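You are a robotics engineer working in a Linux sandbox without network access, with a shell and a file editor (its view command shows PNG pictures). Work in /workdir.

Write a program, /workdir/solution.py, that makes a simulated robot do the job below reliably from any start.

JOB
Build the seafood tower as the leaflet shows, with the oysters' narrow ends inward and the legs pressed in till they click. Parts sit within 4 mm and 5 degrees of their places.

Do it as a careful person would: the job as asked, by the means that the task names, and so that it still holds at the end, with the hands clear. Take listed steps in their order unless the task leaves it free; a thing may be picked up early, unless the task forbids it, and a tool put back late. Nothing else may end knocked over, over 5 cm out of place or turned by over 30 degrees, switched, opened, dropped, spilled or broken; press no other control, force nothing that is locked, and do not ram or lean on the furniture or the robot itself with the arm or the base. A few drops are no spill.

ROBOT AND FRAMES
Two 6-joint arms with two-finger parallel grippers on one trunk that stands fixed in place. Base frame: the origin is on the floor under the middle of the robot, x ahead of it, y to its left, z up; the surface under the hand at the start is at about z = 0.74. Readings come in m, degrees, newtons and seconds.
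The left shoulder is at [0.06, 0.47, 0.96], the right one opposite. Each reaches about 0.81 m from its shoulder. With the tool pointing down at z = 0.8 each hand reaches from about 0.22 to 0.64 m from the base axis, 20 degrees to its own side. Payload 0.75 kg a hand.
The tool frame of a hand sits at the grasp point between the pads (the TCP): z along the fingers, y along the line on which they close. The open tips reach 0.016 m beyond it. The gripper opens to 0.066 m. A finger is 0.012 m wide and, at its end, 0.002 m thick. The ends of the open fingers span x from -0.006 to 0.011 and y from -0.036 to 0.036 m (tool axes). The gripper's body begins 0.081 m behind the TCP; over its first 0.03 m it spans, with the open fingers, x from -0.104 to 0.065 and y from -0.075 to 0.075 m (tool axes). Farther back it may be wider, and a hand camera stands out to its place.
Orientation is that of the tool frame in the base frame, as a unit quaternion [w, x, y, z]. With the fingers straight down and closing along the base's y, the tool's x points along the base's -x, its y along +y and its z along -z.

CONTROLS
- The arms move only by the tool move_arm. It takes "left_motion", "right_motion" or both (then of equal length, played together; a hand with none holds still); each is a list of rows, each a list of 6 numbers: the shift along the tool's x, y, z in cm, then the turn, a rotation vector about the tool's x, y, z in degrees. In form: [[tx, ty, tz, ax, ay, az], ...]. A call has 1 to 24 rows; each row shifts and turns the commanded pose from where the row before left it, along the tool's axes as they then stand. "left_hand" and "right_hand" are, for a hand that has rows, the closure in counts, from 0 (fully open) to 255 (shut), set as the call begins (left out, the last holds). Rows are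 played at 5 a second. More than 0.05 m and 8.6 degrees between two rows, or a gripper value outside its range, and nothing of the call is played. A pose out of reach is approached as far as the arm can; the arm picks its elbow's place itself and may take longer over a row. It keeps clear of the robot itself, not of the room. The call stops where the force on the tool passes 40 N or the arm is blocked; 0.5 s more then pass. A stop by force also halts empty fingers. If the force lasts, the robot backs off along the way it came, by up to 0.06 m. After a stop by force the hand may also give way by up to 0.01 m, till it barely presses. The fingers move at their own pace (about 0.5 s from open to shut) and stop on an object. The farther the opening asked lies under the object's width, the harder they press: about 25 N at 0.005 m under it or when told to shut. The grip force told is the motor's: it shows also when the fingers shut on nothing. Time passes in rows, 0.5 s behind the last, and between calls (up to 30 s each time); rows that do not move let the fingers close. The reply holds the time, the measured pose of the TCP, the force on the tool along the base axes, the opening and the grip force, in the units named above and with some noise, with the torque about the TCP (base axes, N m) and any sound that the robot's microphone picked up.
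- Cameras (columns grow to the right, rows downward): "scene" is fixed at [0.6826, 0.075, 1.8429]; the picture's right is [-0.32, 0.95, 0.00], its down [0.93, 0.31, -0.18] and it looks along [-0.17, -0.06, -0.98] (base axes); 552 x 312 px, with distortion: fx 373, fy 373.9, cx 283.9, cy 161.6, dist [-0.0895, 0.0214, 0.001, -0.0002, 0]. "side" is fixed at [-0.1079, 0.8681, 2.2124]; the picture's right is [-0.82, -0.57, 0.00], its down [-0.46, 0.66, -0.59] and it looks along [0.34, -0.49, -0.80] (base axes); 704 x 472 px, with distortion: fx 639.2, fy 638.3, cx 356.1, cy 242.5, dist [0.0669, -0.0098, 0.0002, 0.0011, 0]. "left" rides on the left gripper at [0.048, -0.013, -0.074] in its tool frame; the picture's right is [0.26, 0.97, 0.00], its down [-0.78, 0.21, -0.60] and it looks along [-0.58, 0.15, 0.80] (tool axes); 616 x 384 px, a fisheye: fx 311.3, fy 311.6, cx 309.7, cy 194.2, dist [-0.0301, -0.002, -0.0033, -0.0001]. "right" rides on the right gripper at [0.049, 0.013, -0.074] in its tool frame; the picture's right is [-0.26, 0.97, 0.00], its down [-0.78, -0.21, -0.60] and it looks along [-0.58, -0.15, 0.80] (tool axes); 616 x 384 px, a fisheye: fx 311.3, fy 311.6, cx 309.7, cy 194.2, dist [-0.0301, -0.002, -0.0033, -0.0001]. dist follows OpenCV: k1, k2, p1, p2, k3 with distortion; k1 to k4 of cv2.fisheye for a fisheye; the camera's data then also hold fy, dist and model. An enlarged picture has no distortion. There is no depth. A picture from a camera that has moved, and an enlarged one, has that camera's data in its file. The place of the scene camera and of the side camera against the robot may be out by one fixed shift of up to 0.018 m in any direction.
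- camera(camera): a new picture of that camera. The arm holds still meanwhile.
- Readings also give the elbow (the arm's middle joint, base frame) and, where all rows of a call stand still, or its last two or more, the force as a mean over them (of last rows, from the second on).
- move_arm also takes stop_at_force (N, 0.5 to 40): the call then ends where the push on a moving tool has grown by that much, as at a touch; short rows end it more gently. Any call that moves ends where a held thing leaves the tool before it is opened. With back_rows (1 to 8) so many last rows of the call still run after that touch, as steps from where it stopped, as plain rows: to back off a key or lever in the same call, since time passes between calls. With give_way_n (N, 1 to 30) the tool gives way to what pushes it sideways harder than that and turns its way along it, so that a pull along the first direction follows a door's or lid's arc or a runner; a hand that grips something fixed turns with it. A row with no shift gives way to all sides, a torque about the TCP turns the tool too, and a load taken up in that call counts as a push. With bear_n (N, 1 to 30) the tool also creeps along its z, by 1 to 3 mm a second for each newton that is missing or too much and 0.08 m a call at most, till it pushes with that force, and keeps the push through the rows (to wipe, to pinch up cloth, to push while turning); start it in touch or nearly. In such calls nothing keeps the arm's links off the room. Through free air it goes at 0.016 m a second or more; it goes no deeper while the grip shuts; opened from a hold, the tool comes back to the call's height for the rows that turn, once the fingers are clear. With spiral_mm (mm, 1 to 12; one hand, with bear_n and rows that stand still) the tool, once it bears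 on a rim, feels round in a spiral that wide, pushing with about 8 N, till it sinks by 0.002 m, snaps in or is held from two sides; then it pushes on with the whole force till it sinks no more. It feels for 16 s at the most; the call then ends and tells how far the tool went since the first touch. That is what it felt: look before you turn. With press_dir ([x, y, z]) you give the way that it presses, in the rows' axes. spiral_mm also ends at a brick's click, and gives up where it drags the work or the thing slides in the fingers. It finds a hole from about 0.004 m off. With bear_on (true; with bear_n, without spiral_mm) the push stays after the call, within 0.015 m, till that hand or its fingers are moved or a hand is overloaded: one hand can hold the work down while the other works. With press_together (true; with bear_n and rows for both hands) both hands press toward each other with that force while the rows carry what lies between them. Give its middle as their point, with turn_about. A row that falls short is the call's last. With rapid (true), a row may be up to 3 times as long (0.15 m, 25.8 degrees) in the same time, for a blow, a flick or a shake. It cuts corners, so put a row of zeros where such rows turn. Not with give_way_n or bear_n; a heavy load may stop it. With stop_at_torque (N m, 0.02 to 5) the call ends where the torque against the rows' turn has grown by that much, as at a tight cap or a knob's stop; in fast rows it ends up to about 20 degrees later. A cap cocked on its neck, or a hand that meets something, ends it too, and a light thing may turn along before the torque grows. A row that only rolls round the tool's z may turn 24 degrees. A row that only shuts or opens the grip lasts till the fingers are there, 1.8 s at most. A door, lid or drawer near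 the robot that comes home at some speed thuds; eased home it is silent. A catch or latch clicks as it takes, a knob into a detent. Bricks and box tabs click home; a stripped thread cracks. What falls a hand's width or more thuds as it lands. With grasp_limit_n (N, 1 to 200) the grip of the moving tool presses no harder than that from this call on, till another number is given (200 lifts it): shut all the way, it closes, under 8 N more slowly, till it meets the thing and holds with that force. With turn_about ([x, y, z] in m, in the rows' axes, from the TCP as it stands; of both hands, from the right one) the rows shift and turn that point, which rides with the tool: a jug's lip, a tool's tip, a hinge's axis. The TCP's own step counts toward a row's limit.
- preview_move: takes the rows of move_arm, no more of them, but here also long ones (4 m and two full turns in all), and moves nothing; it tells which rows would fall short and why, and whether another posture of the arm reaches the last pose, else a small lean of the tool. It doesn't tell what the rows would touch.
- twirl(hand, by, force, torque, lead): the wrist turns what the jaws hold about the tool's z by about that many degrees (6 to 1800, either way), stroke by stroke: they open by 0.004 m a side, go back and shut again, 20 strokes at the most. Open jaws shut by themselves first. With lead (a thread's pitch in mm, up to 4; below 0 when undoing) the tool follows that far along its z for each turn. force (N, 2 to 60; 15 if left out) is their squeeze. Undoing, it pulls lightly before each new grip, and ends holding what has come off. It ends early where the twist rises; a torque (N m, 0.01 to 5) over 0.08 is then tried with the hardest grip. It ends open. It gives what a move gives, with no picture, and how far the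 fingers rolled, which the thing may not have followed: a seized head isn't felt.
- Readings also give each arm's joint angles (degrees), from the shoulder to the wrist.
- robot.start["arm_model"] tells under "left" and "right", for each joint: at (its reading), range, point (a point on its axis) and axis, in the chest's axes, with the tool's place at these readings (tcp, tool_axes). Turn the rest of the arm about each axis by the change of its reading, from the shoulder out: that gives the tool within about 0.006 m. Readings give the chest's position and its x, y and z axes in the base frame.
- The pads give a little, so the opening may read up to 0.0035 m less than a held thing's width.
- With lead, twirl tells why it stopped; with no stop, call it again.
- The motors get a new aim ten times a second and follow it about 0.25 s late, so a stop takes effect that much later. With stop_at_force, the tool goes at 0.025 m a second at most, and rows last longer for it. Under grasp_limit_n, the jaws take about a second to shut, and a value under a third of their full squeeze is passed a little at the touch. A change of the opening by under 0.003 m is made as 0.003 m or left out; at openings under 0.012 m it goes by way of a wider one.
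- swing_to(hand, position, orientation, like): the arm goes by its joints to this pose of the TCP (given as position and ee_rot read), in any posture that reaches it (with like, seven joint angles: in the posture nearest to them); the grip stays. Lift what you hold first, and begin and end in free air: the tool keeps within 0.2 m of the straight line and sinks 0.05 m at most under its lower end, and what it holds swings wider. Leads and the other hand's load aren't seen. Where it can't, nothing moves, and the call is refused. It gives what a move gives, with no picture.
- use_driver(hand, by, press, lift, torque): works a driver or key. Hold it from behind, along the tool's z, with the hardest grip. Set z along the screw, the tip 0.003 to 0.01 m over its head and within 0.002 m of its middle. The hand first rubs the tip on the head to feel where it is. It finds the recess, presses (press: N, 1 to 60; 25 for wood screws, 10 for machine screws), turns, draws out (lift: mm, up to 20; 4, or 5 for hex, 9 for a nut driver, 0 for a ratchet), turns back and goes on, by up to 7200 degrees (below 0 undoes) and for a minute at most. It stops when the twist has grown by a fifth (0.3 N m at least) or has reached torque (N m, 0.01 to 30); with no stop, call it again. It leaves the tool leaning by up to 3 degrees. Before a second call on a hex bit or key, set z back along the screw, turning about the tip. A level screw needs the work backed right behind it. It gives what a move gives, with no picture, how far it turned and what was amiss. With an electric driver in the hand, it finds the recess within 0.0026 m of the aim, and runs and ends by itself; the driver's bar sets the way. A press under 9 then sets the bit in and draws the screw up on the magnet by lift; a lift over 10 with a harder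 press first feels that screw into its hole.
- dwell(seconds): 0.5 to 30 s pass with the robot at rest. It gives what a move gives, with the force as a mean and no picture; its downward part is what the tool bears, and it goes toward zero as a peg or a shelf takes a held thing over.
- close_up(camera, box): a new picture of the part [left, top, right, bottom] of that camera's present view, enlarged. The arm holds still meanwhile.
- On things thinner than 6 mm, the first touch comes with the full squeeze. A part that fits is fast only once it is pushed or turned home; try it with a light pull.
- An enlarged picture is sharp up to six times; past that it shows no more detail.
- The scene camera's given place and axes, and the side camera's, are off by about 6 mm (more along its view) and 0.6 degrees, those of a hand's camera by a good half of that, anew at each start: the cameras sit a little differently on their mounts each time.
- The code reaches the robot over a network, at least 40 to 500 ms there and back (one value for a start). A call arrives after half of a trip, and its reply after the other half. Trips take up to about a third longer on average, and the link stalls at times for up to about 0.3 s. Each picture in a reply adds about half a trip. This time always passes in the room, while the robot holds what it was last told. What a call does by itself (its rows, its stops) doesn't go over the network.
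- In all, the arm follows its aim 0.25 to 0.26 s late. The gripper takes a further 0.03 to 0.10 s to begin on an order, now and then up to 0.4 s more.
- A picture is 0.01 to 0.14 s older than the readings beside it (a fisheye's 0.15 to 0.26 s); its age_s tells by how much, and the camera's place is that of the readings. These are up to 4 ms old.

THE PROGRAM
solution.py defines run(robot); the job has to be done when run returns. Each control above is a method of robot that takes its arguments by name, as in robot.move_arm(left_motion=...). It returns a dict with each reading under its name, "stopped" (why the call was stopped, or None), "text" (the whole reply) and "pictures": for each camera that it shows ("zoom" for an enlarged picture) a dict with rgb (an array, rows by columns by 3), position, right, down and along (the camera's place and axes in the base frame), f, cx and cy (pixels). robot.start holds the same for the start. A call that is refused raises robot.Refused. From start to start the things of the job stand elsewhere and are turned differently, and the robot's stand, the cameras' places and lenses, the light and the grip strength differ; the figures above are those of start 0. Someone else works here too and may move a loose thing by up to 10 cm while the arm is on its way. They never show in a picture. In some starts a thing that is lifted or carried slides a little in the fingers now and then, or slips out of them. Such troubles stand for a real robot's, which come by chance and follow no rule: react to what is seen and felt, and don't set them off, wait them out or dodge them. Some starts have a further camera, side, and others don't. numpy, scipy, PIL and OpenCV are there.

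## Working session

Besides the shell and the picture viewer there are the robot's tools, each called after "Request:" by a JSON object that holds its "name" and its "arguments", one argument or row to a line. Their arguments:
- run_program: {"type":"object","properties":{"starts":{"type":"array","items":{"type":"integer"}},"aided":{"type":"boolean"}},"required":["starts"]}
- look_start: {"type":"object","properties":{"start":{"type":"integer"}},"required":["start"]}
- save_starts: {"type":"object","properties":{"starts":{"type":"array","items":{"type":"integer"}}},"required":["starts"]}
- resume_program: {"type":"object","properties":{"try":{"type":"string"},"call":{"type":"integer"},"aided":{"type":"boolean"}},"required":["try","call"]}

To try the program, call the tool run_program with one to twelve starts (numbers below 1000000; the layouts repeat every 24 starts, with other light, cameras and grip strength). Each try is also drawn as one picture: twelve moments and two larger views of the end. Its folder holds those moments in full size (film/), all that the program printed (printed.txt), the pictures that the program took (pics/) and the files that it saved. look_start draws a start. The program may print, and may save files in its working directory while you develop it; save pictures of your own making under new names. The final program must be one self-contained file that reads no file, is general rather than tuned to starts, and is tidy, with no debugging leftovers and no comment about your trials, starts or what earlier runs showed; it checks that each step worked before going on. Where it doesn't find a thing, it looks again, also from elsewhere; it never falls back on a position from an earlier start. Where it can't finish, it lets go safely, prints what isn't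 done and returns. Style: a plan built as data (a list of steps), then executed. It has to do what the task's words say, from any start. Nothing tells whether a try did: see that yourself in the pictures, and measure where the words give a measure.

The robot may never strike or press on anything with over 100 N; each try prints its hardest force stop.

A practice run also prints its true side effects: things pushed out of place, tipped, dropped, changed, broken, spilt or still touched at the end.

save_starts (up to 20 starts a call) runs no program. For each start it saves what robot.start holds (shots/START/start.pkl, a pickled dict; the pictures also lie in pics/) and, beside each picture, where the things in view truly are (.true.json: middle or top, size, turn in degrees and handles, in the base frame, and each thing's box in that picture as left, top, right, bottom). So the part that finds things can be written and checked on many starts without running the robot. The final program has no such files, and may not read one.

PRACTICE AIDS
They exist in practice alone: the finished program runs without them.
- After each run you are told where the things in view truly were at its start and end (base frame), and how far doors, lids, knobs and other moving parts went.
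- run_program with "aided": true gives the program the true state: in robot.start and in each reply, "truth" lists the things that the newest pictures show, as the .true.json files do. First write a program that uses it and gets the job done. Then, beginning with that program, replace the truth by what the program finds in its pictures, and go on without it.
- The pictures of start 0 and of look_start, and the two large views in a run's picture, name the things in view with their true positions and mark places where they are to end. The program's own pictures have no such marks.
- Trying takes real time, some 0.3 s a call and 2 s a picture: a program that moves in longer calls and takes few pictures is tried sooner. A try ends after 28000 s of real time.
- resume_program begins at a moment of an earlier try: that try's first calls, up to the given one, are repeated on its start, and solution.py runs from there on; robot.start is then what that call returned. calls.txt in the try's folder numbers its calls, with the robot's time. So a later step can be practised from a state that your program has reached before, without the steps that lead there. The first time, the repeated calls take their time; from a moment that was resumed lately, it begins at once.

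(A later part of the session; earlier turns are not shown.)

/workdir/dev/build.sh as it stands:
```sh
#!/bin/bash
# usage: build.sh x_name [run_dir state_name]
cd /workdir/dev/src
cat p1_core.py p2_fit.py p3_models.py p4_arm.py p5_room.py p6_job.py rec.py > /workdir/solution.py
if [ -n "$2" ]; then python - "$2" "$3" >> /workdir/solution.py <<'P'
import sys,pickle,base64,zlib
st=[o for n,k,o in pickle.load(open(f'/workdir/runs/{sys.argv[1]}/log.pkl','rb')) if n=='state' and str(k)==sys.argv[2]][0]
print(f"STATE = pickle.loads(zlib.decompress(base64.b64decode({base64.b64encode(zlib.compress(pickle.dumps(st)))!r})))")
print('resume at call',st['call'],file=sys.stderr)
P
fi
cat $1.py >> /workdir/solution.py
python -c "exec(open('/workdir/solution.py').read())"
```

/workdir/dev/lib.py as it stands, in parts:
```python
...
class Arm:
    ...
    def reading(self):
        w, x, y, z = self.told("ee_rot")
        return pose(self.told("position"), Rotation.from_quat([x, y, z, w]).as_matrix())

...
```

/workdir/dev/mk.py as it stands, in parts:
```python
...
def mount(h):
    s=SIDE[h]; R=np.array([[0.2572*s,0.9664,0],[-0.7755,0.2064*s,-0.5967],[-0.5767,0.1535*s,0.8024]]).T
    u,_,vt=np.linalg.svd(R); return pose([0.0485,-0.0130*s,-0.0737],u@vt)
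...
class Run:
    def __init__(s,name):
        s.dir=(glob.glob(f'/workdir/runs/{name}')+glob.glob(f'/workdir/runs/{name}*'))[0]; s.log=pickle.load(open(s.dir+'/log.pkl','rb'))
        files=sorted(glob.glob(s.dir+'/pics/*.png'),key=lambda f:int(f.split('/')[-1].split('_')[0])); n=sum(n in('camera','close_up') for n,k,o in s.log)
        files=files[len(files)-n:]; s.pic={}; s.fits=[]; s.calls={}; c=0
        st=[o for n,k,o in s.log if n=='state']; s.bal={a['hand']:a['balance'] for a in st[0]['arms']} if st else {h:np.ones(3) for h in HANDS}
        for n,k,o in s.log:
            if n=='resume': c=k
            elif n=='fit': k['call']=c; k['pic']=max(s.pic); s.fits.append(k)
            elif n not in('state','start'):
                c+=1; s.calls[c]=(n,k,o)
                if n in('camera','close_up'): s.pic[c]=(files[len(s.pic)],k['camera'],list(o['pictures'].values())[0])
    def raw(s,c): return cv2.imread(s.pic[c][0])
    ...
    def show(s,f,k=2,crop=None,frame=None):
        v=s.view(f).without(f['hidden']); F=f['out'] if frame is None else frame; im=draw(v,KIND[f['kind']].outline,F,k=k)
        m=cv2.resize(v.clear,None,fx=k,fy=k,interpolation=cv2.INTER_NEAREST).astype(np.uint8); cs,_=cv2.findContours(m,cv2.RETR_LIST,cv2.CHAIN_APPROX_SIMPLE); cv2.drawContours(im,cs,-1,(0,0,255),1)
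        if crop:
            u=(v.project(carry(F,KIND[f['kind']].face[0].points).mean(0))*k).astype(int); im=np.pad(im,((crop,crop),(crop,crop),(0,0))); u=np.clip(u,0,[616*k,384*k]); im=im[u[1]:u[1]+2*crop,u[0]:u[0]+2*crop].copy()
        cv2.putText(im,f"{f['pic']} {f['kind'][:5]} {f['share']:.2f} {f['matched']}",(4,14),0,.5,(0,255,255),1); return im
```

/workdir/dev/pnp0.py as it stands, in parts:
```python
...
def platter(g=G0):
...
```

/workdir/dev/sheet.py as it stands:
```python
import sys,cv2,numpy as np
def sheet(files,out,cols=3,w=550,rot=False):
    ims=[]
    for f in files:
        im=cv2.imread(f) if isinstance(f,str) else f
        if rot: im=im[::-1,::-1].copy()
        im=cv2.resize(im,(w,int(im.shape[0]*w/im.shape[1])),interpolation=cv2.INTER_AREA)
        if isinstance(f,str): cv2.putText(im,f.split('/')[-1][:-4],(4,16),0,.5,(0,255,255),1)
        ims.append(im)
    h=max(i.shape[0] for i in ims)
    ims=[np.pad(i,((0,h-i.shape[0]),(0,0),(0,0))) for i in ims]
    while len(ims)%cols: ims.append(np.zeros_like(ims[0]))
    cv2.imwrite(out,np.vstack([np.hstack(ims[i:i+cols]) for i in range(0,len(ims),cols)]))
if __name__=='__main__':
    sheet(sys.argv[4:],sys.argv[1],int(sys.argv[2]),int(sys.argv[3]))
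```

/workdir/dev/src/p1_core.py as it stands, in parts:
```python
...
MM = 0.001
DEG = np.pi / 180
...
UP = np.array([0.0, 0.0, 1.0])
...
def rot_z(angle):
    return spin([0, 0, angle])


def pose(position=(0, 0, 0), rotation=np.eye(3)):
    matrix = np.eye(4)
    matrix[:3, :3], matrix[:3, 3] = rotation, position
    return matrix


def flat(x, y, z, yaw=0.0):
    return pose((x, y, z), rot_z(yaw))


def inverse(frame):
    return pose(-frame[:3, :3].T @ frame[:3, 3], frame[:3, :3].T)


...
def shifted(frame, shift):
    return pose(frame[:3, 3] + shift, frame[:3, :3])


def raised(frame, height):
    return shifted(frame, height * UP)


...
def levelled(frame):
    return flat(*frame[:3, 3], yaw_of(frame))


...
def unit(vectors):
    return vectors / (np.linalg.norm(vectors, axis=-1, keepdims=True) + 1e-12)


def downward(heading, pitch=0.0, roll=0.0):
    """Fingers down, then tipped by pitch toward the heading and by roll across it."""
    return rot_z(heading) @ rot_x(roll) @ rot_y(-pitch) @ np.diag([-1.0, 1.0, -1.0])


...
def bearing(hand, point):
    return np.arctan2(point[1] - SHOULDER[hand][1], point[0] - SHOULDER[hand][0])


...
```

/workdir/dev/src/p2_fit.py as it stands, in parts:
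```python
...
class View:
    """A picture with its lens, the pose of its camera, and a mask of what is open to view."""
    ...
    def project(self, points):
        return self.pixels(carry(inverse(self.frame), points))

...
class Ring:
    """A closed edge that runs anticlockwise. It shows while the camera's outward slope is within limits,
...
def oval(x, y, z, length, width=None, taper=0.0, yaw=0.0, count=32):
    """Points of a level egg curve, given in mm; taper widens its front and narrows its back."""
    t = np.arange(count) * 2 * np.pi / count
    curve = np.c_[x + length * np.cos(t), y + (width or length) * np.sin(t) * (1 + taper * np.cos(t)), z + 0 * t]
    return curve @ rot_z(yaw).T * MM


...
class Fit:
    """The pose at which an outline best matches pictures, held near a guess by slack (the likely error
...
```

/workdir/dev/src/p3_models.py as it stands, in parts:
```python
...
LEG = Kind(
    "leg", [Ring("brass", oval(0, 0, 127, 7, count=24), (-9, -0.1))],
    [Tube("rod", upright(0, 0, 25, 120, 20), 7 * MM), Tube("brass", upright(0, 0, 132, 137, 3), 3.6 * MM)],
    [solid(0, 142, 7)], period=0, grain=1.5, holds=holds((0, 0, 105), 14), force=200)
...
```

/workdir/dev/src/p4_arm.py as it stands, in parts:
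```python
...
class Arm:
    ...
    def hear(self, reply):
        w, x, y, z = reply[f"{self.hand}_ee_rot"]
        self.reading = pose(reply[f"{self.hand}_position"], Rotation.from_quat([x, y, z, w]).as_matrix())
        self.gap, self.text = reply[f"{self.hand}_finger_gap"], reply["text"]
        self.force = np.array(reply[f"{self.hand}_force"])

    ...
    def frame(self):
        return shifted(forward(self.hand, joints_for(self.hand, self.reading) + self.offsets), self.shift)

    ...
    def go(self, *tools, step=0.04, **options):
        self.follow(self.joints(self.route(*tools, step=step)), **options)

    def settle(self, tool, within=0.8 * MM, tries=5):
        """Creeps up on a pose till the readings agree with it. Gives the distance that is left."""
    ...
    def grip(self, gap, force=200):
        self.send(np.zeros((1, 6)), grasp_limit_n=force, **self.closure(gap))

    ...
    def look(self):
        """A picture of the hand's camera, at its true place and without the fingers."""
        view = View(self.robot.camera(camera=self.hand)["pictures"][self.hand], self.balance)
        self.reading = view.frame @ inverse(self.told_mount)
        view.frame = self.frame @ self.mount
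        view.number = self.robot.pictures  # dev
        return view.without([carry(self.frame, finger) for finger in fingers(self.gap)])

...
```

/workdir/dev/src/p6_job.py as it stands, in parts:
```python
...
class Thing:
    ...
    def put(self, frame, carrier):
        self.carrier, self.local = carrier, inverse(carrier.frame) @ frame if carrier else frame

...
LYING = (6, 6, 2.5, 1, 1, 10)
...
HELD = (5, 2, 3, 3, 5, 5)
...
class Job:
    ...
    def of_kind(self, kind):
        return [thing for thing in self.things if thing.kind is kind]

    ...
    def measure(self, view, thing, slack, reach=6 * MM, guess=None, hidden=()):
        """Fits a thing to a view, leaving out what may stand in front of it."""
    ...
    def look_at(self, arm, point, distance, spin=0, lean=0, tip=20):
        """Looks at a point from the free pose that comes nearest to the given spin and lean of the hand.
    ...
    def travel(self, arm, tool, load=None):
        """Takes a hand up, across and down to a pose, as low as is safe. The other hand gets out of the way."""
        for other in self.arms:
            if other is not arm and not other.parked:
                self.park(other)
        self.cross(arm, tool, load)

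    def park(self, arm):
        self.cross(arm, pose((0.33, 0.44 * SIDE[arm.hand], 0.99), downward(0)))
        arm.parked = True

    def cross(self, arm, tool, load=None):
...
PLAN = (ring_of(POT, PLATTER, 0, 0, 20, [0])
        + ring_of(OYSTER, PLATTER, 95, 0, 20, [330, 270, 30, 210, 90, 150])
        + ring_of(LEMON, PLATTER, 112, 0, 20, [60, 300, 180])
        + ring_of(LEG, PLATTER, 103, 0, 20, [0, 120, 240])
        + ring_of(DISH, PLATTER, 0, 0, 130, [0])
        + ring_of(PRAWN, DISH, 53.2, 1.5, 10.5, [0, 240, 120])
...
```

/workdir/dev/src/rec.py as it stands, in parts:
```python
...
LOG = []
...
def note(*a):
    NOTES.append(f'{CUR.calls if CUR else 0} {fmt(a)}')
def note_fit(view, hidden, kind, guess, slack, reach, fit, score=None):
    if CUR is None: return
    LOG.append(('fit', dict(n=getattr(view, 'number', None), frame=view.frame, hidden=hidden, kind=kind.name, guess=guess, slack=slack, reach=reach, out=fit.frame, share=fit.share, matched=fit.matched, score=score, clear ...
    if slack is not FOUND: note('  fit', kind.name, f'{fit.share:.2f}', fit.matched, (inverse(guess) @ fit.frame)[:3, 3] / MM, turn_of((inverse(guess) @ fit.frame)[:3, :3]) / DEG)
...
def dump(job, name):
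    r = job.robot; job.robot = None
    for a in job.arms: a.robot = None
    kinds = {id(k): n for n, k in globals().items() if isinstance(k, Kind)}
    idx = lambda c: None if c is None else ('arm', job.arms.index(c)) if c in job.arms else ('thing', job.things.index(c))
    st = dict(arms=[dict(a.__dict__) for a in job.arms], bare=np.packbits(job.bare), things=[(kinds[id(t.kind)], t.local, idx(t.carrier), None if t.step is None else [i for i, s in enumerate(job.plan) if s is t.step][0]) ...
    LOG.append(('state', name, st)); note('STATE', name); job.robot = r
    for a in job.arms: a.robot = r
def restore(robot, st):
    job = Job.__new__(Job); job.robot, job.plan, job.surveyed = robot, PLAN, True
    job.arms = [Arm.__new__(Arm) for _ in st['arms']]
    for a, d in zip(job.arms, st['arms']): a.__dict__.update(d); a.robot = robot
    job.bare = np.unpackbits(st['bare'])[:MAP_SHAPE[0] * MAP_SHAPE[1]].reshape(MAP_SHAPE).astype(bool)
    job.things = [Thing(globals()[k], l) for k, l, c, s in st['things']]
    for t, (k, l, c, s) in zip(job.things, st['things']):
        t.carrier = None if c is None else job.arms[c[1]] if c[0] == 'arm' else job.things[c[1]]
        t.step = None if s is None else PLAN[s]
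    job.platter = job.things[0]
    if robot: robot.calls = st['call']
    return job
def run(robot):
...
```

```bash
cd /workdir/dev; cat > src/x_leg.py <<'E'

def zoom(robot, arm, point, half):
    v = arm.look(); u = v.project(point); h = half * v.focal[0] / np.linalg.norm(v.frame[:3, 3] - point)
    robot.close_up(camera=arm.hand, box=[int(max(u[0] - h, 0)), int(max(u[1] - h, 0)), int(min(u[0] + h, 615)), int(min(u[1] + h, 383))])
    LOG.append(('state', 'zoom', dict(frame=v.frame, point=point, tool=arm.frame)))
def main(robot):
    job = restore(robot, STATE); right, left = job.arms
    for a in job.arms: a.hear(robot.dwell(seconds=0.5))
    leg = min(job.of_kind(LEG), key=lambda t: t.frame[0, 3])
    socket = job.platter.frame @ flat(0, 0, 0, -120 * DEG) @ flat(.103, 0, .04)
    job.look_at(right, socket[:3, 3], 0.14, 0); zoom(robot, right, socket[:3, 3], .02)
    tool = pose(leg.frame[:3, 3] + .105 * UP, downward(0))
    job.travel(right, raised(tool, .06)); right.grip(.034)
    v = right.look(); fit = job.measure(v, leg, LYING); leg.put(levelled(fit.frame), None); zoom(robot, right, leg.frame[:3, 3] + .015 * UP, .025)
    tool = pose(leg.frame[:3, 3] + .105 * UP, downward(0)); tool = shifted(tool, -3 * MM * tool[:3, 0])
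    right.go(tool); note('miss', right.settle(tool) / MM); right.grip(0, 200); note('gap', right.gap / MM, leg.frame[:3, 3] / MM)
    leg.put(leg.frame, right); job.measure(right.look(), leg, HELD)
    for i in range(4):
        right.go(raised(tool, .012 * (i + 1))); note('lift', (right.frame - tool)[:3, 3] / MM, right.force)
    zoom(robot, right, leg.frame[:3, 3] + .01 * UP, .025)
    job.measure(right.look(), leg, HELD)
    job.cross(right, raised(socket, .02) @ inverse(pose(rotation=socket[:3, :3].T) @ pose(rotation=leg.frame[:3, :3]) ) @ pose(rotation=np.eye(3)) if False else shifted(tool, socket[:3, 3] + .03 * UP - (tool @ leg.local)[:3, 3]), leg)
    zoom(robot, right, leg.frame[:3, 3] + .0 * UP, .03)
    p = leg.frame[:3, 3]; R = downward(-80 * DEG, 40 * DEG); aim = unit(np.array([-.5, .13, .85]))
    T = pose(p - R @ (aim * .24 + left.mount[:3, 3]), R); left.go(pose((0.33, 0.35, 1.0), downward(-40 * DEG, 20 * DEG)), T)
    zoom(robot, left, p + .0 * UP, .04); zoom(robot, left, p + .07 * UP, .09)
    job.park(left); dump(job, 'held')
E
./build.sh x_leg 012_start9 ready
```

```text
resume at call 61
```

Request:
{"name": "resume_program", "arguments": {
  "try": "012_start9",
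  "call": 61,
  "aided": true
}}

```text
start 9: the program ran to its end; ended at 186 s after 35 calls; force stops 0; side effects: st leg0 is still touched; picture: runs/013_start9/film.png
truly, at the start (base frame, m): large ice platter middle [0.398, -0.05, 0.76], turned -90.0 degrees; oyster middle [0.276, 0.323, 0.755], turned 17.0 degrees; oyster middle [0.293, 0.242, 0.755], turned 5.0 degrees; oyster middle [0.311, 0.16, 0.755], turned 15.0 degrees; oyster middle [0.366, 0.342, 0.755], turned 8.0 degrees; oyster middle [0.383, 0.261, 0.755], turned 20.0 degrees; oyster middle [0.401, 0.18, 0.755], turned 9.0 degrees; lemon half middle [0.295, -0.274, 0.755], turned -94.0 degrees; lemon half middle [0.291, -0.34, 0.755], turned -94.0 degrees; lemon half middle [0.287, -0.405, 0.755], turned -94.0 degrees; sauce pot middle [0.282, -0.471, 0.761], turned -94.0 degrees; small ice dish middle [0.46, -0.353, 0.777], turned -94.0 degrees; prawn middle [0.443, 0.361, 0.753], turned 18.0 degrees; mussel middle [0.509, 0.372, 0.753], turned 6.0 degrees; prawn middle [0.461, 0.279, 0.753], turned 7.0 degrees; mussel middle [0.614, 0.318, 0.749], turned -23.0 degrees
truly, at the end (base frame, m): large ice platter middle [0.398, -0.05, 0.76], turned -90.0 degrees; oyster middle [0.276, 0.323, 0.755], turned 17.0 degrees; oyster middle [0.293, 0.242, 0.755], turned 5.0 degrees; oyster middle [0.311, 0.16, 0.755], turned 15.0 degrees; oyster middle [0.366, 0.342, 0.755], turned 8.0 degrees; oyster middle [0.383, 0.261, 0.755], turned 20.0 degrees; oyster middle [0.401, 0.18, 0.755], turned 9.0 degrees; lemon half middle [0.295, -0.274, 0.755], turned -94.0 degrees; lemon half middle [0.291, -0.34, 0.755], turned -94.0 degrees; lemon half middle [0.287, -0.405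, 0.755], turned -94.0 degrees; sauce pot middle [0.282, -0.471, 0.761], turned -94.0 degrees; small ice dish middle [0.46, -0.353, 0.777], turned -94.0 degrees; prawn middle [0.443, 0.361, 0.753], turned 18.0 degrees; mussel middle [0.509, 0.372, 0.754], turned 6.0 degrees; prawn middle [0.461, 0.279, 0.753], turned 7.0 degrees; mussel middle [0.614, 0.318, 0.749], turned -23.0 degrees
```

```bash
cd /workdir; cat runs/013_start9/notes.txt | cut -c1-170; ls runs/013_start9/pics | grep png | tr '\n' ' '; cd dev; python - <<'E'
from mk import *
fs=sorted(glob.glob('/workdir/runs/013_start9/pics/*zoom*.png'))
ims=[cv2.resize(cv2.imread(f),(560,560)) for f in fs]
cv2.imwrite('/workdir/viz/a.png',np.vstack([np.hstack(ims[:3]),np.hstack(ims[3:6])]))
E
```

```text
67   >> 6.32 times; it has an f, cx and cy of its own
71   fit leg 0.71 30 [ 1.98  6.33 -1.09] [-0.   -0.27  0.02]
73   >> 7.30 times; it has an f, cx and cy of its own
77 miss 0.59
78 gap 13.70 [ 379.69 -495.38  740.99]
79   fit leg 0.91 20 [-0.14 -0.53  0.  ] [-0.08 -1.27 -0.  ]
80 lift [-1.63  0.6  11.22] [-0.9  0.4 -3.8]
81 lift [-1.09  0.49 23.47] [ 0.   0.9 -2.9]
82 lift [-0.27 -0.99 35.69] [-0.4  0.7 -3.6]
83 lift [-0.02  0.48 47.28] [ 0.5  0.4 -3.2]
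85   >> 5.98 times; it has an f, cx and cy of its own
86   fit leg 0.64 14 [-0.01 -0.7   0.  ] [-0.08  1.52  0.  ]
89   >> 5.14 times; it has an f, cx and cy of its own
93   >> 5.84 times; it has an f, cx and cy of its own
95   >> 2.03 times; it has an f, cx and cy of its own
96 STATE held
96 END real 45.84 cpu 0.57
080_right.png 085_right.png 086_right.png 087_zoom.png 092_right.png 093_right.png 094_zoom.png 101_right.png 107_right.png 108_zoom.png 109_right.png 111_right.png 112_zoom.png 116_left.png 117_zoom.png 118_left.png 119_zoom.png 
```

View /workdir/viz/a.png

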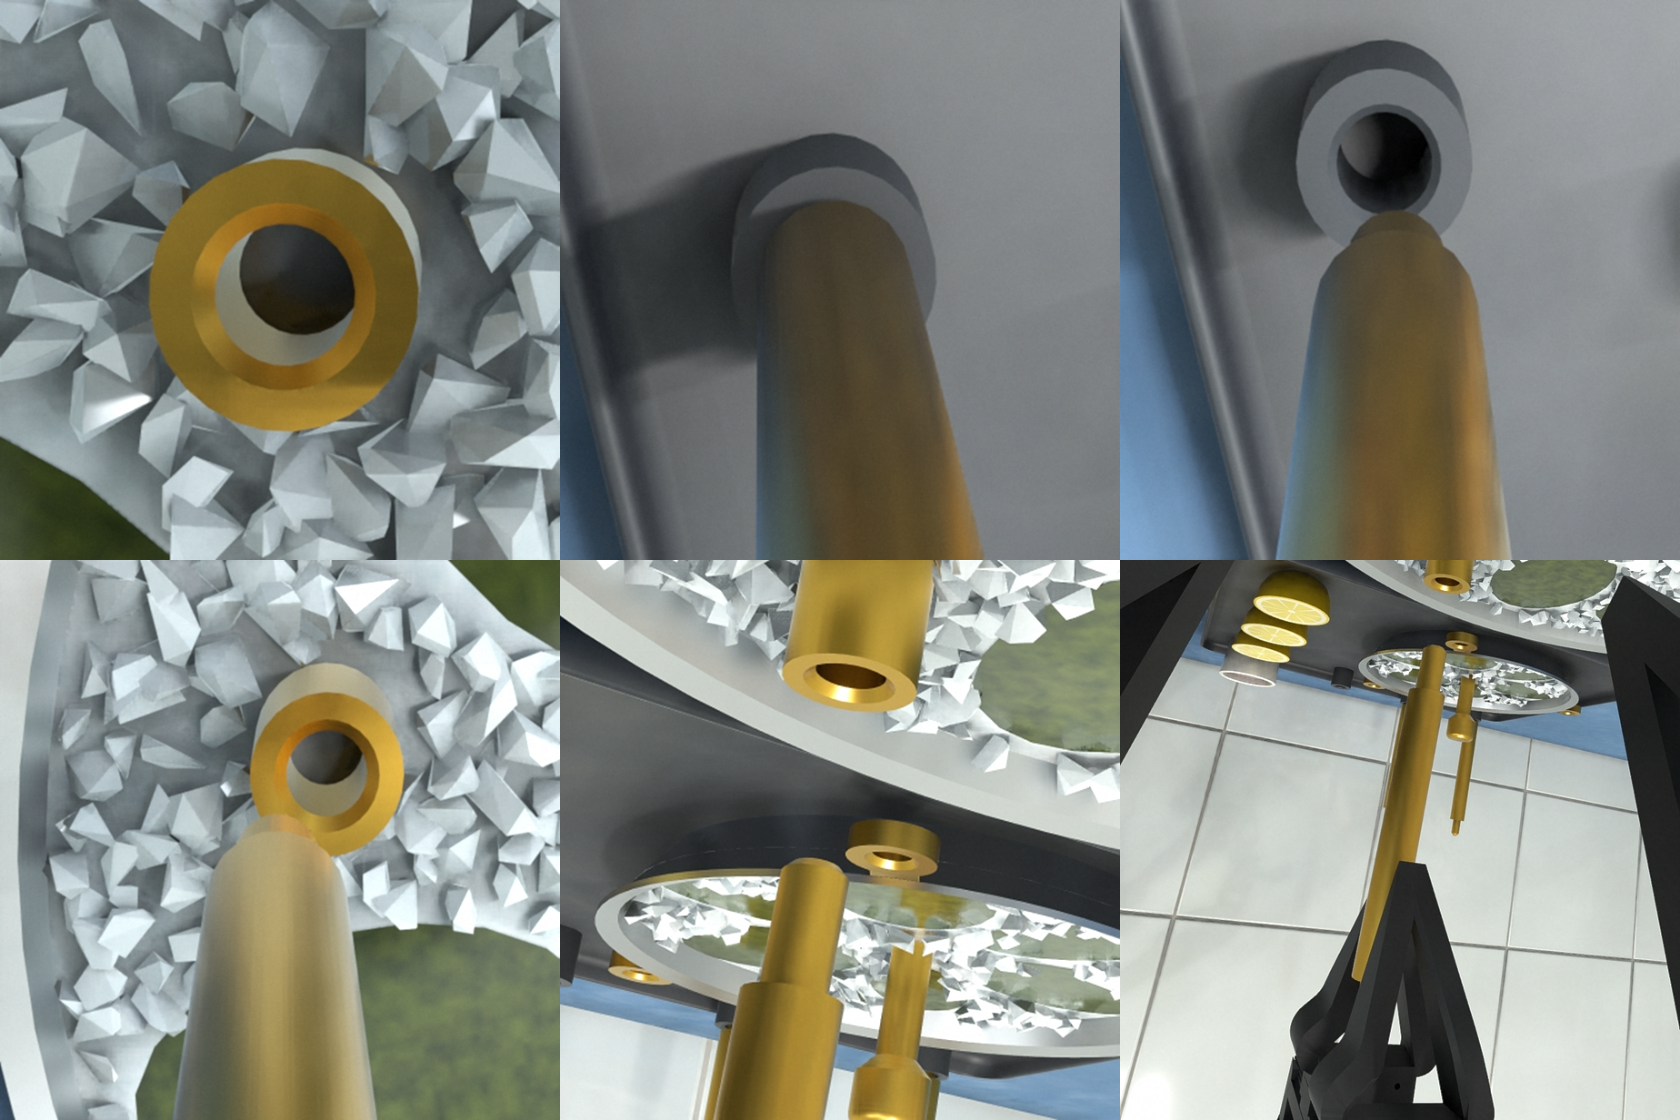

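```bash
cd /workdir/dev; python - <<'E'
s=open('mk.py').read()
s=s.replace("for n,k,o in s.log if n=='state']; s.bal","for n,k,o in s.log if n=='state' and 'arms' in o]; s.bal")
open('mk.py','w').write(s)
E
cat > m_leg.py <<'E'
from mk import *
r=Run('013_start9'); Z=[o for n,k,o in r.log if n=='state' and k=='zoom']; cs=[c for c in r.pic if 'zoom' in r.pic[c][0]]
st=[o for n,k,o in r.log if n=='state' and k=='held'][0]; job=restore(None,st)
V=[]
for c,z in zip(cs,Z):
    v=View(dict(r.pic[c][2],rgb=r.raw(c)[:,:,::-1]),np.ones(3)); v0=View(dict(r.pic[c-1][2],rgb=r.raw(c-1)[:,:,::-1]),np.ones(3))
    v.frame=z['frame']@inverse(v0.frame)@v.frame; V.append(v); v.z=z
leg=[t for t in job.things if t.carrier in job.arms][0]
def ray(v,px):
    h,w=v.image.shape[:2]; u=(np.array(px)+.5)*[w/560,h/560]-.5; return v.frame[:3,:3]@unit(np.r_[(u-v.centre)/v.focal,1])
def hit(v,px,z): d=ray(v,px); return v.frame[:3,3]+d*(z-v.frame[2,3])/d[2]
def circle(P):
    P=np.array(P)[:,:2]*1000; s=np.linalg.lstsq(np.c_[2*P,np.ones(len(P))],(P**2).sum(1),rcond=None)[0]; return s[:2],np.sqrt(s[2]+s[:2]@s[:2])
v=V[0]
for name,pts in dict(outer=[(150,290),(285,159),(418,290),(285,430)],chamfer=[(193,297),(285,202),(376,295),(283,389)],bore=[(215,295),(286,224),(357,293),(287,366)]).items(): print(name,circle([hit(v,p,.78) for p in pts]))
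print('bore bottom',[(z,circle([hit(v,p,z) for p in [(239,275),(297,334),(260,320),(340,318)]])) for z in (.76,.762,.765)])
print('socket',(job.platter.frame@flat(0,0,0,-120*DEG)@flat(.103,0,.04))[:3,3]*1000)
# holder top in two views
for z in (.755,.76,.765):
    a=circle([hit(V[1],p,z) for p in [(172,275),(275,167),(375,270),(205,197),(345,197)]]); b=circle([hit(V[2],p,z) for p in [(177,160),(262,69),(352,160),(200,100),(330,222)]]); print('holder',z,a,b)
for z in (.742,.744): print('holder foot',z,circle([hit(V[2],p,z) for p in [(268,40),(205,68),(330,70),(348,110)]]))
# side view: heights along the leg's axis
F=leg.frame; v=V[5]
def along(v,px):
    d=ray(v,px); A=np.c_[d,-UP]; s=np.linalg.lstsq(A,F[:3,3]-v.frame[:3,3],rcond=None)[0]; return s[1]*1000, np.linalg.norm(A@s-(F[:3,3]-v.frame[:3,3]))*1000
print('leg frame',F[:3,3]*1000,'elev',np.degrees(np.arcsin(ray(V[4],(240,400))[2])))
print('tip near edge',along(V[4],(254,298)),'spigot side ends',along(V[4],(222,309)),along(V[4],(288,315)),'shoulder sides',along(V[4],(181,430)),along(V[4],(278,442)))
print('socket by left',circle([hit(V[4],p,.78) for p in [(223,115),(356,130),(290,93),(290,151)]]))
E
python m_leg.py
```

```text
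outer (array([ 352.8 , -144.25]), np.float64(9.927298405123967))
chamfer (array([ 352.73, -144.21]), np.float64(6.8136677182745835))
bore (array([ 352.59, -144.16]), np.float64(5.228589004891559))
bore bottom [(0.76, (array([ 353.32, -144.36]), np.float64(5.0848425225485245))), (0.762, (array([ 353.06, -144.35]), np.float64(5.01824713920699))), (0.765, (array([ 352.68, -144.34]), np.float64(4.918354064225295)))]
socket [ 352.67 -144.65  780.  ]
holder 0.755 (array([ 377.44, -495.57]), np.float64(10.289572567899835)) (array([ 377.54, -495.74]), np.float64(10.241221954017604))
holder 0.76 (array([ 376.33, -495.44]), np.float64(10.059994360124893)) (array([ 376.45, -495.47]), np.float64(10.001926573632868))
holder 0.765 (array([ 375.22, -495.31]), np.float64(9.830416152331793)) (array([ 375.36, -495.2 ]), np.float64(9.762631193306802))
holder foot 0.742 (array([ 376.92, -495.29]), np.float64(10.419260987506222))
holder foot 0.744 (array([ 376.52, -495.2 ]), np.float64(10.327456089252367))
leg frame [ 357.14 -151.04  802.83] elev -13.361455228681113
tip near edge (np.float64(2.715373553023249), np.float64(3.8567921085412316)) spigot side ends (np.float64(5.275533945744232), np.float64(8.168345353800074)) (np.float64(4.364080687169534), np.float64(1.4753945899005316)) shoulder sides (np.float64(24.10324711645949), np.float64(10.785895325435744)) (np.float64(23.31111625511001), np.float64(3.1583884506731152))
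socket by left (array([ 352.16, -146.15]), np.float64(10.302026499921928))
```

```bash
cd /workdir/dev; python - <<'E'
from mk import *
r=Run('013_start9'); ims=[r.show(f,k=2)[:, 200:1032] for f in r.fits]+[cv2.resize(r.raw(88),None,fx=2,fy=2)[:,200:1032]]
cv2.imwrite('/workdir/viz/a.png',np.vstack([np.hstack(ims[:2]),np.hstack(ims[2:4])]))
E
```

```text
Traceback (most recent call last):
  File "<stdin>", line 2, in <module>
  File "/workdir/dev/mk.py", line 88, in raw
    def raw(s,c): return cv2.imread(s.pic[c][0])
                                    ~~~~~^^^
KeyError: 88
```

```bash
cd /workdir/dev; python - <<'E'
s=open('src/rec.py').read()
s=s.replace("    if robot: robot.calls = st['call']\n","    if robot: robot.calls = st['call']; LOG.append(('resume', st['call'], None))\n")
open('src/rec.py','w').write(s)
from mk import *
r=Run('013_start9'); ims=[r.show(f,k=2)[:, 200:1032] for f in r.fits]+[cv2.resize(r.raw(27),None,fx=2,fy=2)[:,200:1032]]
cv2.imwrite('/workdir/viz/a.png',np.vstack([np.hstack(ims[:2]),np.hstack(ims[2:4])]))
E
```

```text
(no output)
```

View /workdir/viz/a.png

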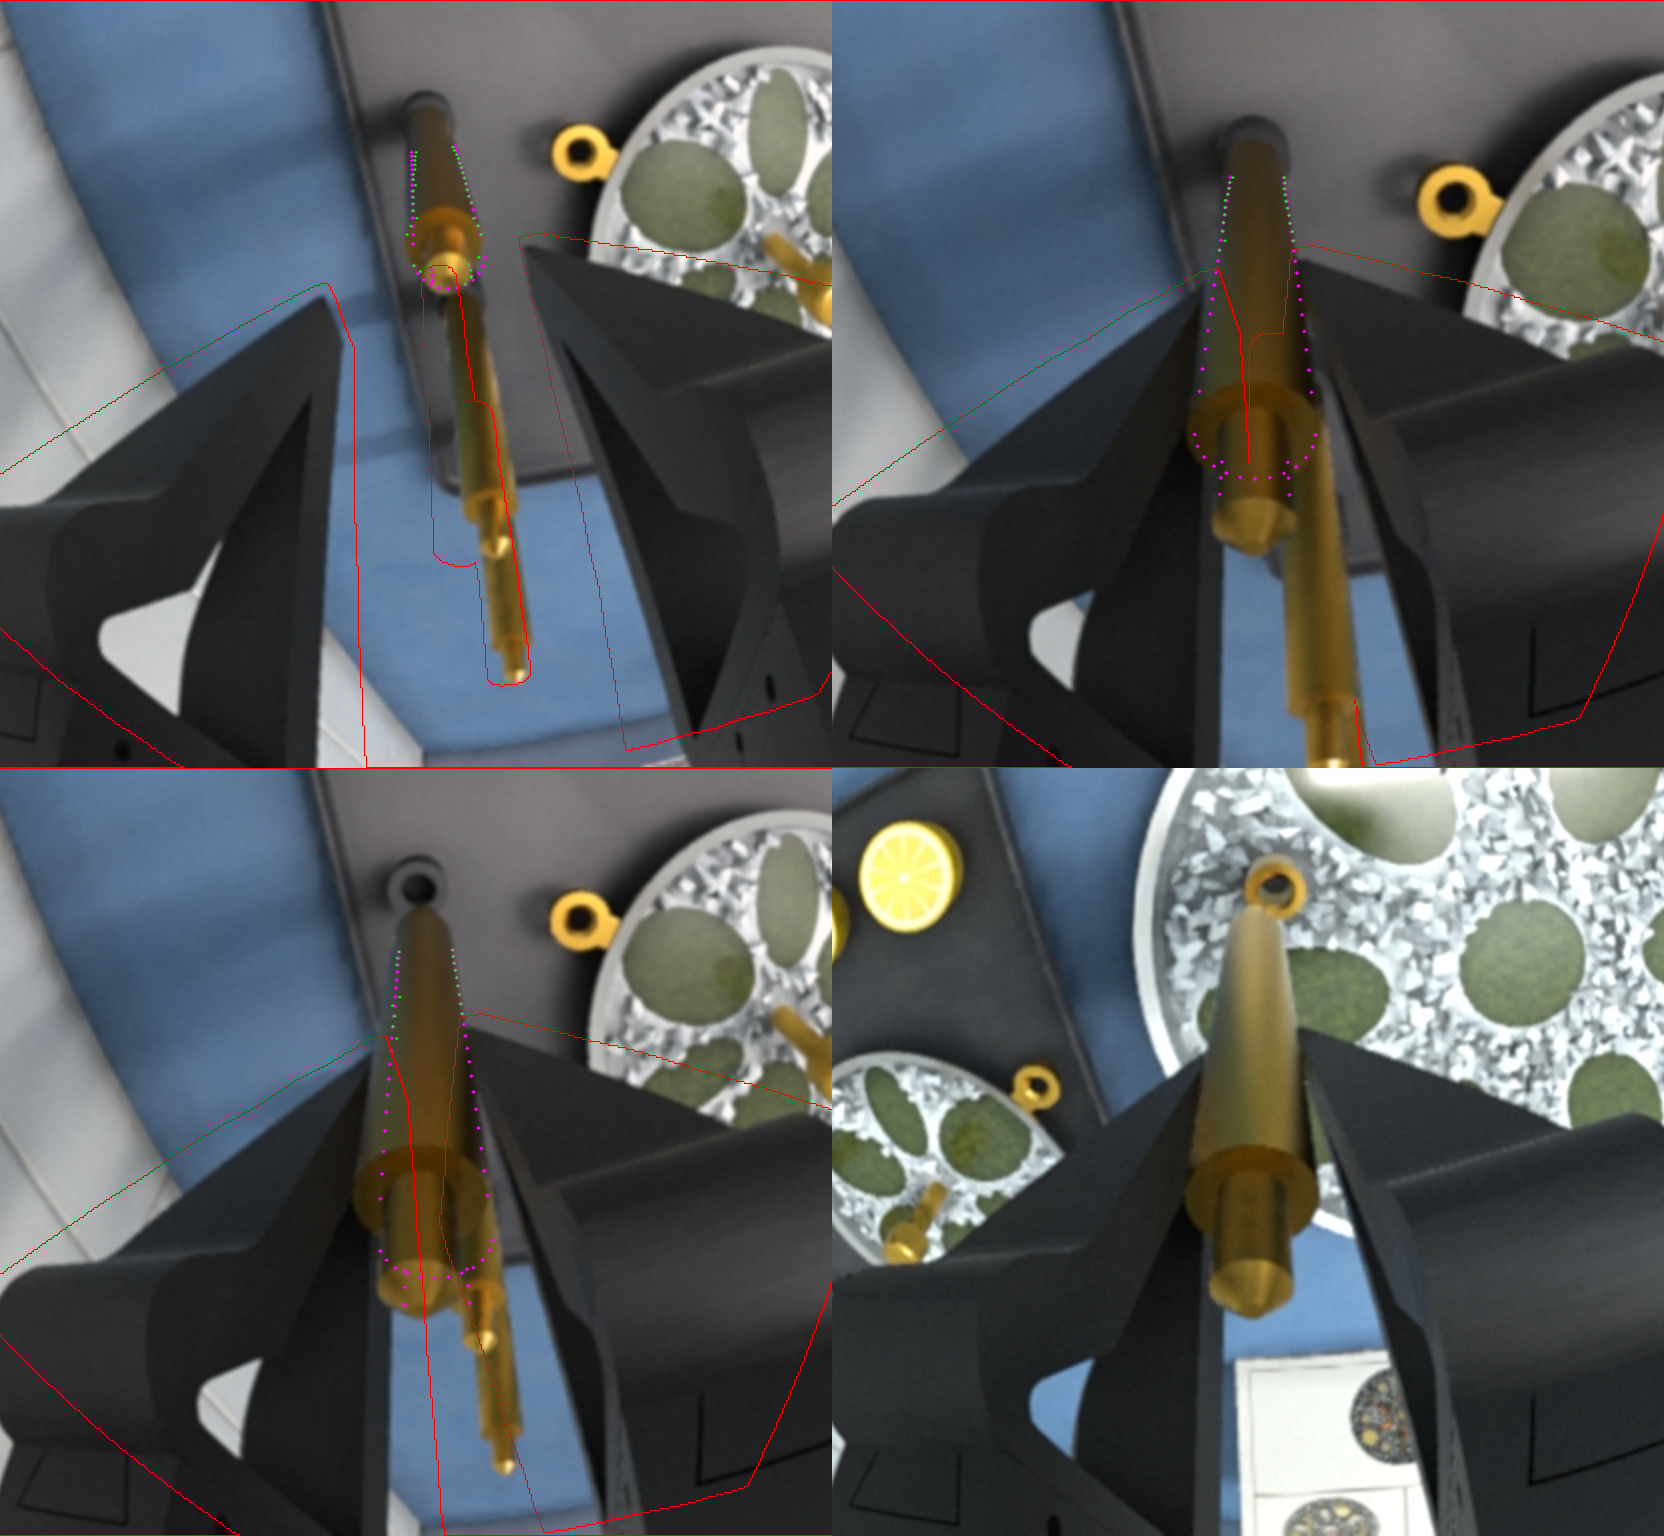

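```bash
cd /workdir/dev; cat > src/x_leg2.py <<'E'

def zoom(robot, arm, point, half):
    v = arm.look(); u = v.project(point); h = half * v.focal[0] / np.linalg.norm(v.frame[:3, 3] - point)
    robot.close_up(camera=arm.hand, box=[int(max(u[0] - h, 0)), int(max(u[1] - h, 0)), int(min(u[0] + h, 615)), int(min(u[1] + h, 383))])
    LOG.append(('state', 'zoom', dict(frame=v.frame, point=point, tool=arm.frame)))
def insert(robot, job, arm, leg, socket, force):
    tool = shifted(arm.frame, socket[:3, 3] - leg.frame[:3, 3])
    arm.go(raised(tool, .004)); note('miss', arm.settle(raised(tool, .004)) / MM)
    down = (arm.reading[:3, :3].T @ -UP).tolist()
    t0 = robot.dwell(seconds=.5)['t']
    o = robot.move_arm(right_motion=[[0] * 6] * 2, bear_n=force, spiral_mm=6, press_dir=down); arm.hear(o)
    note('pressed', o['t'] - t0, (leg.frame - socket)[:3, 3] / MM, arm.force, o['stopped'], [k for k in o if not k.startswith(('left', 'right'))])
    return tool
def main(robot):
    job = restore(robot, STATE); right, left = job.arms
    for a in job.arms: a.hear(robot.dwell(seconds=0.5))
    leg = [t for t in job.things if t.carrier is right][0]
    socket = job.platter.frame @ flat(0, 0, 0, -120 * DEG) @ flat(.103, 0, .04)
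    insert(robot, job, right, leg, socket, 20)
    for f in (25, 30):
        o = robot.move_arm(right_motion=[[0] * 6] * 10, bear_n=f); right.hear(o); note('pressed', f, (leg.frame - socket)[:3, 3] / MM, right.force)
    right.grip(.03); note('open', (leg.frame - socket)[:3, 3] / MM); leg.put(raised(socket, -.02), job.platter); leg.step = PLAN[12]
    right.go(raised(right.frame, .06)); note('up', (right.frame - socket)[:3, 3] / MM)
    job.look_at(right, socket[:3, 3] + .06 * UP, .2, 0, 40, 0); zoom(robot, right, socket[:3, 3], .025); zoom(robot, right, socket[:3, 3] + .11 * UP, .025)
    job.look_at(right, socket[:3, 3] + .107 * UP, .14, 0); zoom(robot, right, socket[:3, 3] + .107 * UP, .02)
    for k, yaw, heading, pitch in ((0, 0, 160, -35), (1, 120, 0, 25)):
        leg = min([t for t in job.of_kind(LEG) if not t.step], key=lambda t: t.frame[0, 3])
        socket = job.platter.frame @ flat(0, 0, 0, yaw * DEG) @ flat(.103, 0, .04)
        v = job.look_at(right, leg.frame[:3, 3] + .127 * UP, .14, 0)
        fit = Fit([v], [Ring('brass', oval(0, 0, 127, 7, count=32), (-9, .2))], flat(*leg.frame[:2, 3], .744), (6, 6, 1, .01, .01, .01), 6 * MM)
        note_fit(v, [], LEG, leg.frame, LYING, 6 * MM, fit); leg.put(levelled(fit.frame), None)
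        tool = pose(leg.frame[:3, 3] + .105 * UP, downward(bearing('right', leg.frame[:3, 3]) + heading * DEG, pitch * DEG)); tool = shifted(tool, -3 * MM * tool[:3, 0])
        right.grip(.034); job.travel(right, raised(tool, .06))
        right.go(tool); note('miss', right.settle(tool) / MM); right.grip(0, 200); note('gap', right.gap / MM, (right.frame - tool)[:3, 3] / MM)
        leg.put(leg.frame, right); right.go(raised(tool, .012), raised(tool, .035), step=.012); right.look()
        target = pose(socket[:3, 3], rot_z(bearing('right', socket[:3, 3]) - bearing('right', leg.frame[:3, 3])) @ leg.frame[:3, :3])
        job.cross(right, raised(target @ inverse(leg.local), .02), leg); right.look(); dump(job, f'over{k}')
        insert(robot, job, right, leg, socket, 25)
        right.grip(.03); note('open', (leg.frame - socket)[:3, 3] / MM); leg.put(raised(socket, -.02), job.platter); leg.step = PLAN[10 + k]
        right.go(raised(right.frame, .06)); right.look()
    dump(job, 'legs')
E
./build.sh x_leg2 013_start9 held; tail -3 ../runs/013_start9/calls.txt | cut -c1-150
```

```text
94 179.8 s camera
95 180.1 s close_up
96 185.7 s move_armresume at call 96
```

Request:
{"name": "resume_program", "arguments": {
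  "try": "013_start9",
  "call": 96,
  "aided": true
}}

```text
start 9: the program ran to its end; ended at 358 s after 77 calls; force stops 0; side effects: none; picture: runs/014_start9/film.png
truly, at the start (base frame, m): large ice platter middle [0.398, -0.05, 0.76], turned -90.0 degrees; oyster middle [0.276, 0.323, 0.755], turned 17.0 degrees; oyster middle [0.293, 0.242, 0.755], turned 5.0 degrees; oyster middle [0.311, 0.16, 0.755], turned 15.0 degrees; oyster middle [0.366, 0.342, 0.755], turned 8.0 degrees; oyster middle [0.383, 0.261, 0.755], turned 20.0 degrees; oyster middle [0.401, 0.18, 0.755], turned 9.0 degrees; lemon half middle [0.295, -0.274, 0.755], turned -94.0 degrees; lemon half middle [0.291, -0.34, 0.755], turned -94.0 degrees; lemon half middle [0.287, -0.405, 0.755], turned -94.0 degrees; sauce pot middle [0.282, -0.471, 0.761], turned -94.0 degrees; small ice dish middle [0.46, -0.353, 0.777], turned -94.0 degrees; prawn middle [0.443, 0.361, 0.753], turned 18.0 degrees; mussel middle [0.509, 0.372, 0.753], turned 6.0 degrees; prawn middle [0.461, 0.279, 0.753], turned 7.0 degrees; mussel middle [0.614, 0.318, 0.749], turned -23.0 degrees
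truly, at the end (base frame, m): large ice platter middle [0.398, -0.05, 0.76], turned -90.0 degrees; oyster middle [0.276, 0.323, 0.755], turned 17.0 degrees; oyster middle [0.293, 0.242, 0.755], turned 5.0 degrees; oyster middle [0.31, 0.16, 0.755], turned 15.0 degrees; oyster middle [0.366, 0.342, 0.755], turned 8.0 degrees; oyster middle [0.383, 0.261, 0.755], turned 20.0 degrees; oyster middle [0.401, 0.18, 0.755], turned 9.0 degrees; lemon half middle [0.295, -0.274, 0.755], turned -94.0 degrees; lemon half middle [0.291, -0.34, 0.755], turned -94.0 degrees; lemon half middle [0.287, -0.405, 0.755], turned -94.0 degrees; sauce pot middle [0.282, -0.471, 0.761], turned -94.0 degrees; small ice dish middle [0.46, -0.353, 0.777], turned -94.0 degrees; prawn middle [0.443, 0.361, 0.752], turned 18.0 degrees; mussel middle [0.509, 0.372, 0.753], turned 6.0 degrees; prawn middle [0.461, 0.279, 0.752], turned 7.0 degrees; mussel middle [0.614, 0.318, 0.749], turned -23.0 degrees
```

```bash
cd /workdir; grep -v "times; it" runs/014_start9/notes.txt | cut -c1-330; cd dev; python - <<'E'
from mk import *
r=Run('014_start9'); print(list(r.pic))
ims=[cv2.resize(r.raw(c),(616,384)) for c in r.pic]
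ims+=[0*ims[0]]*(15-len(ims))
cv2.imwrite('/workdir/viz/a.png',np.vstack([np.hstack(ims[i:i+3]) for i in range(0,15,3)]))
E
```

```text
102 miss 0.77
104   >> the right tool went since the first touch: [-0.0089, -0.0013, -0.0043]
104 pressed 18.70 [-0.09  8.81 -7.63] [-2.5 -3.  10.6] None ['stopped', 'text', 't', 'the right tool went since the first touch', 'chest position', 'chest axes', 'truth', 'pictures']
105 pressed 25 [  9.95  12.15 -22.85] [ 0.3 -1.7 19.2]
106 pressed 30 [ 14.9   12.35 -44.24] [-3.  -7.3 34.9]
107 open [ 17.65  21.18 -44.16]
108 up [-3.27  3.09 80.84]
120   fit leg 0.06 2 [-0.47  2.02  2.42] [-0. -0.  0.]
129 miss 0.62
130 gap 13.70 [ 1.14 -0.52  1.14]
135 STATE over0
140 miss 0.57
142   >> the right tool went since the first touch: [-0.0039, 0.0029, -0.0034]
142 pressed 18.90 [ 3.8  11.32 -3.24] [-1.6 -1.6  8.2] None ['stopped', 'text', 't', 'the right tool went since the first touch', 'chest position', 'chest axes', 'truth', 'pictures']
143 open [ -1.64  10.18 -13.  ]
148   fit leg 0.88 28 [0.51 2.97 3.57] [-0. -0.  0.]
156 miss 0.75
157 gap 13.70 [0.03 0.25 0.59]
162 STATE over1
168 miss 0.83
170   >> the right tool went since the first touch: [-0.0017, 0.0043, -0.003]
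170 pressed 18.50 [ 5.86 14.99 -3.45] [ 0.3 -4.9  9. ] None ['stopped', 'text', 't', 'the right tool went since the first touch', 'chest position', 'chest axes', 'truth', 'pictures']
171 open [ -4.46  15.78 -12.83]
173 STATE legs
173 END real 157.03 cpu 0.99
[110, 111, 112, 113, 114, 116, 117, 118, 120, 132, 135, 145, 148, 159, 162, 173]
```

```bash
cd /workdir/dev; python - <<'E'
from mk import *
r=Run('014_start9')
ims=[cv2.resize(r.raw(c),(616,384)) for c in (110,112,116,120,132,135,145,148,159,162,173)]
ims+=[0*ims[0]]*(12-len(ims))
cv2.imwrite('/workdir/viz/a.png',np.vstack([np.hstack(ims[i:i+3]) for i in range(0,12,3)]))
E
```

```text
(no output)
```

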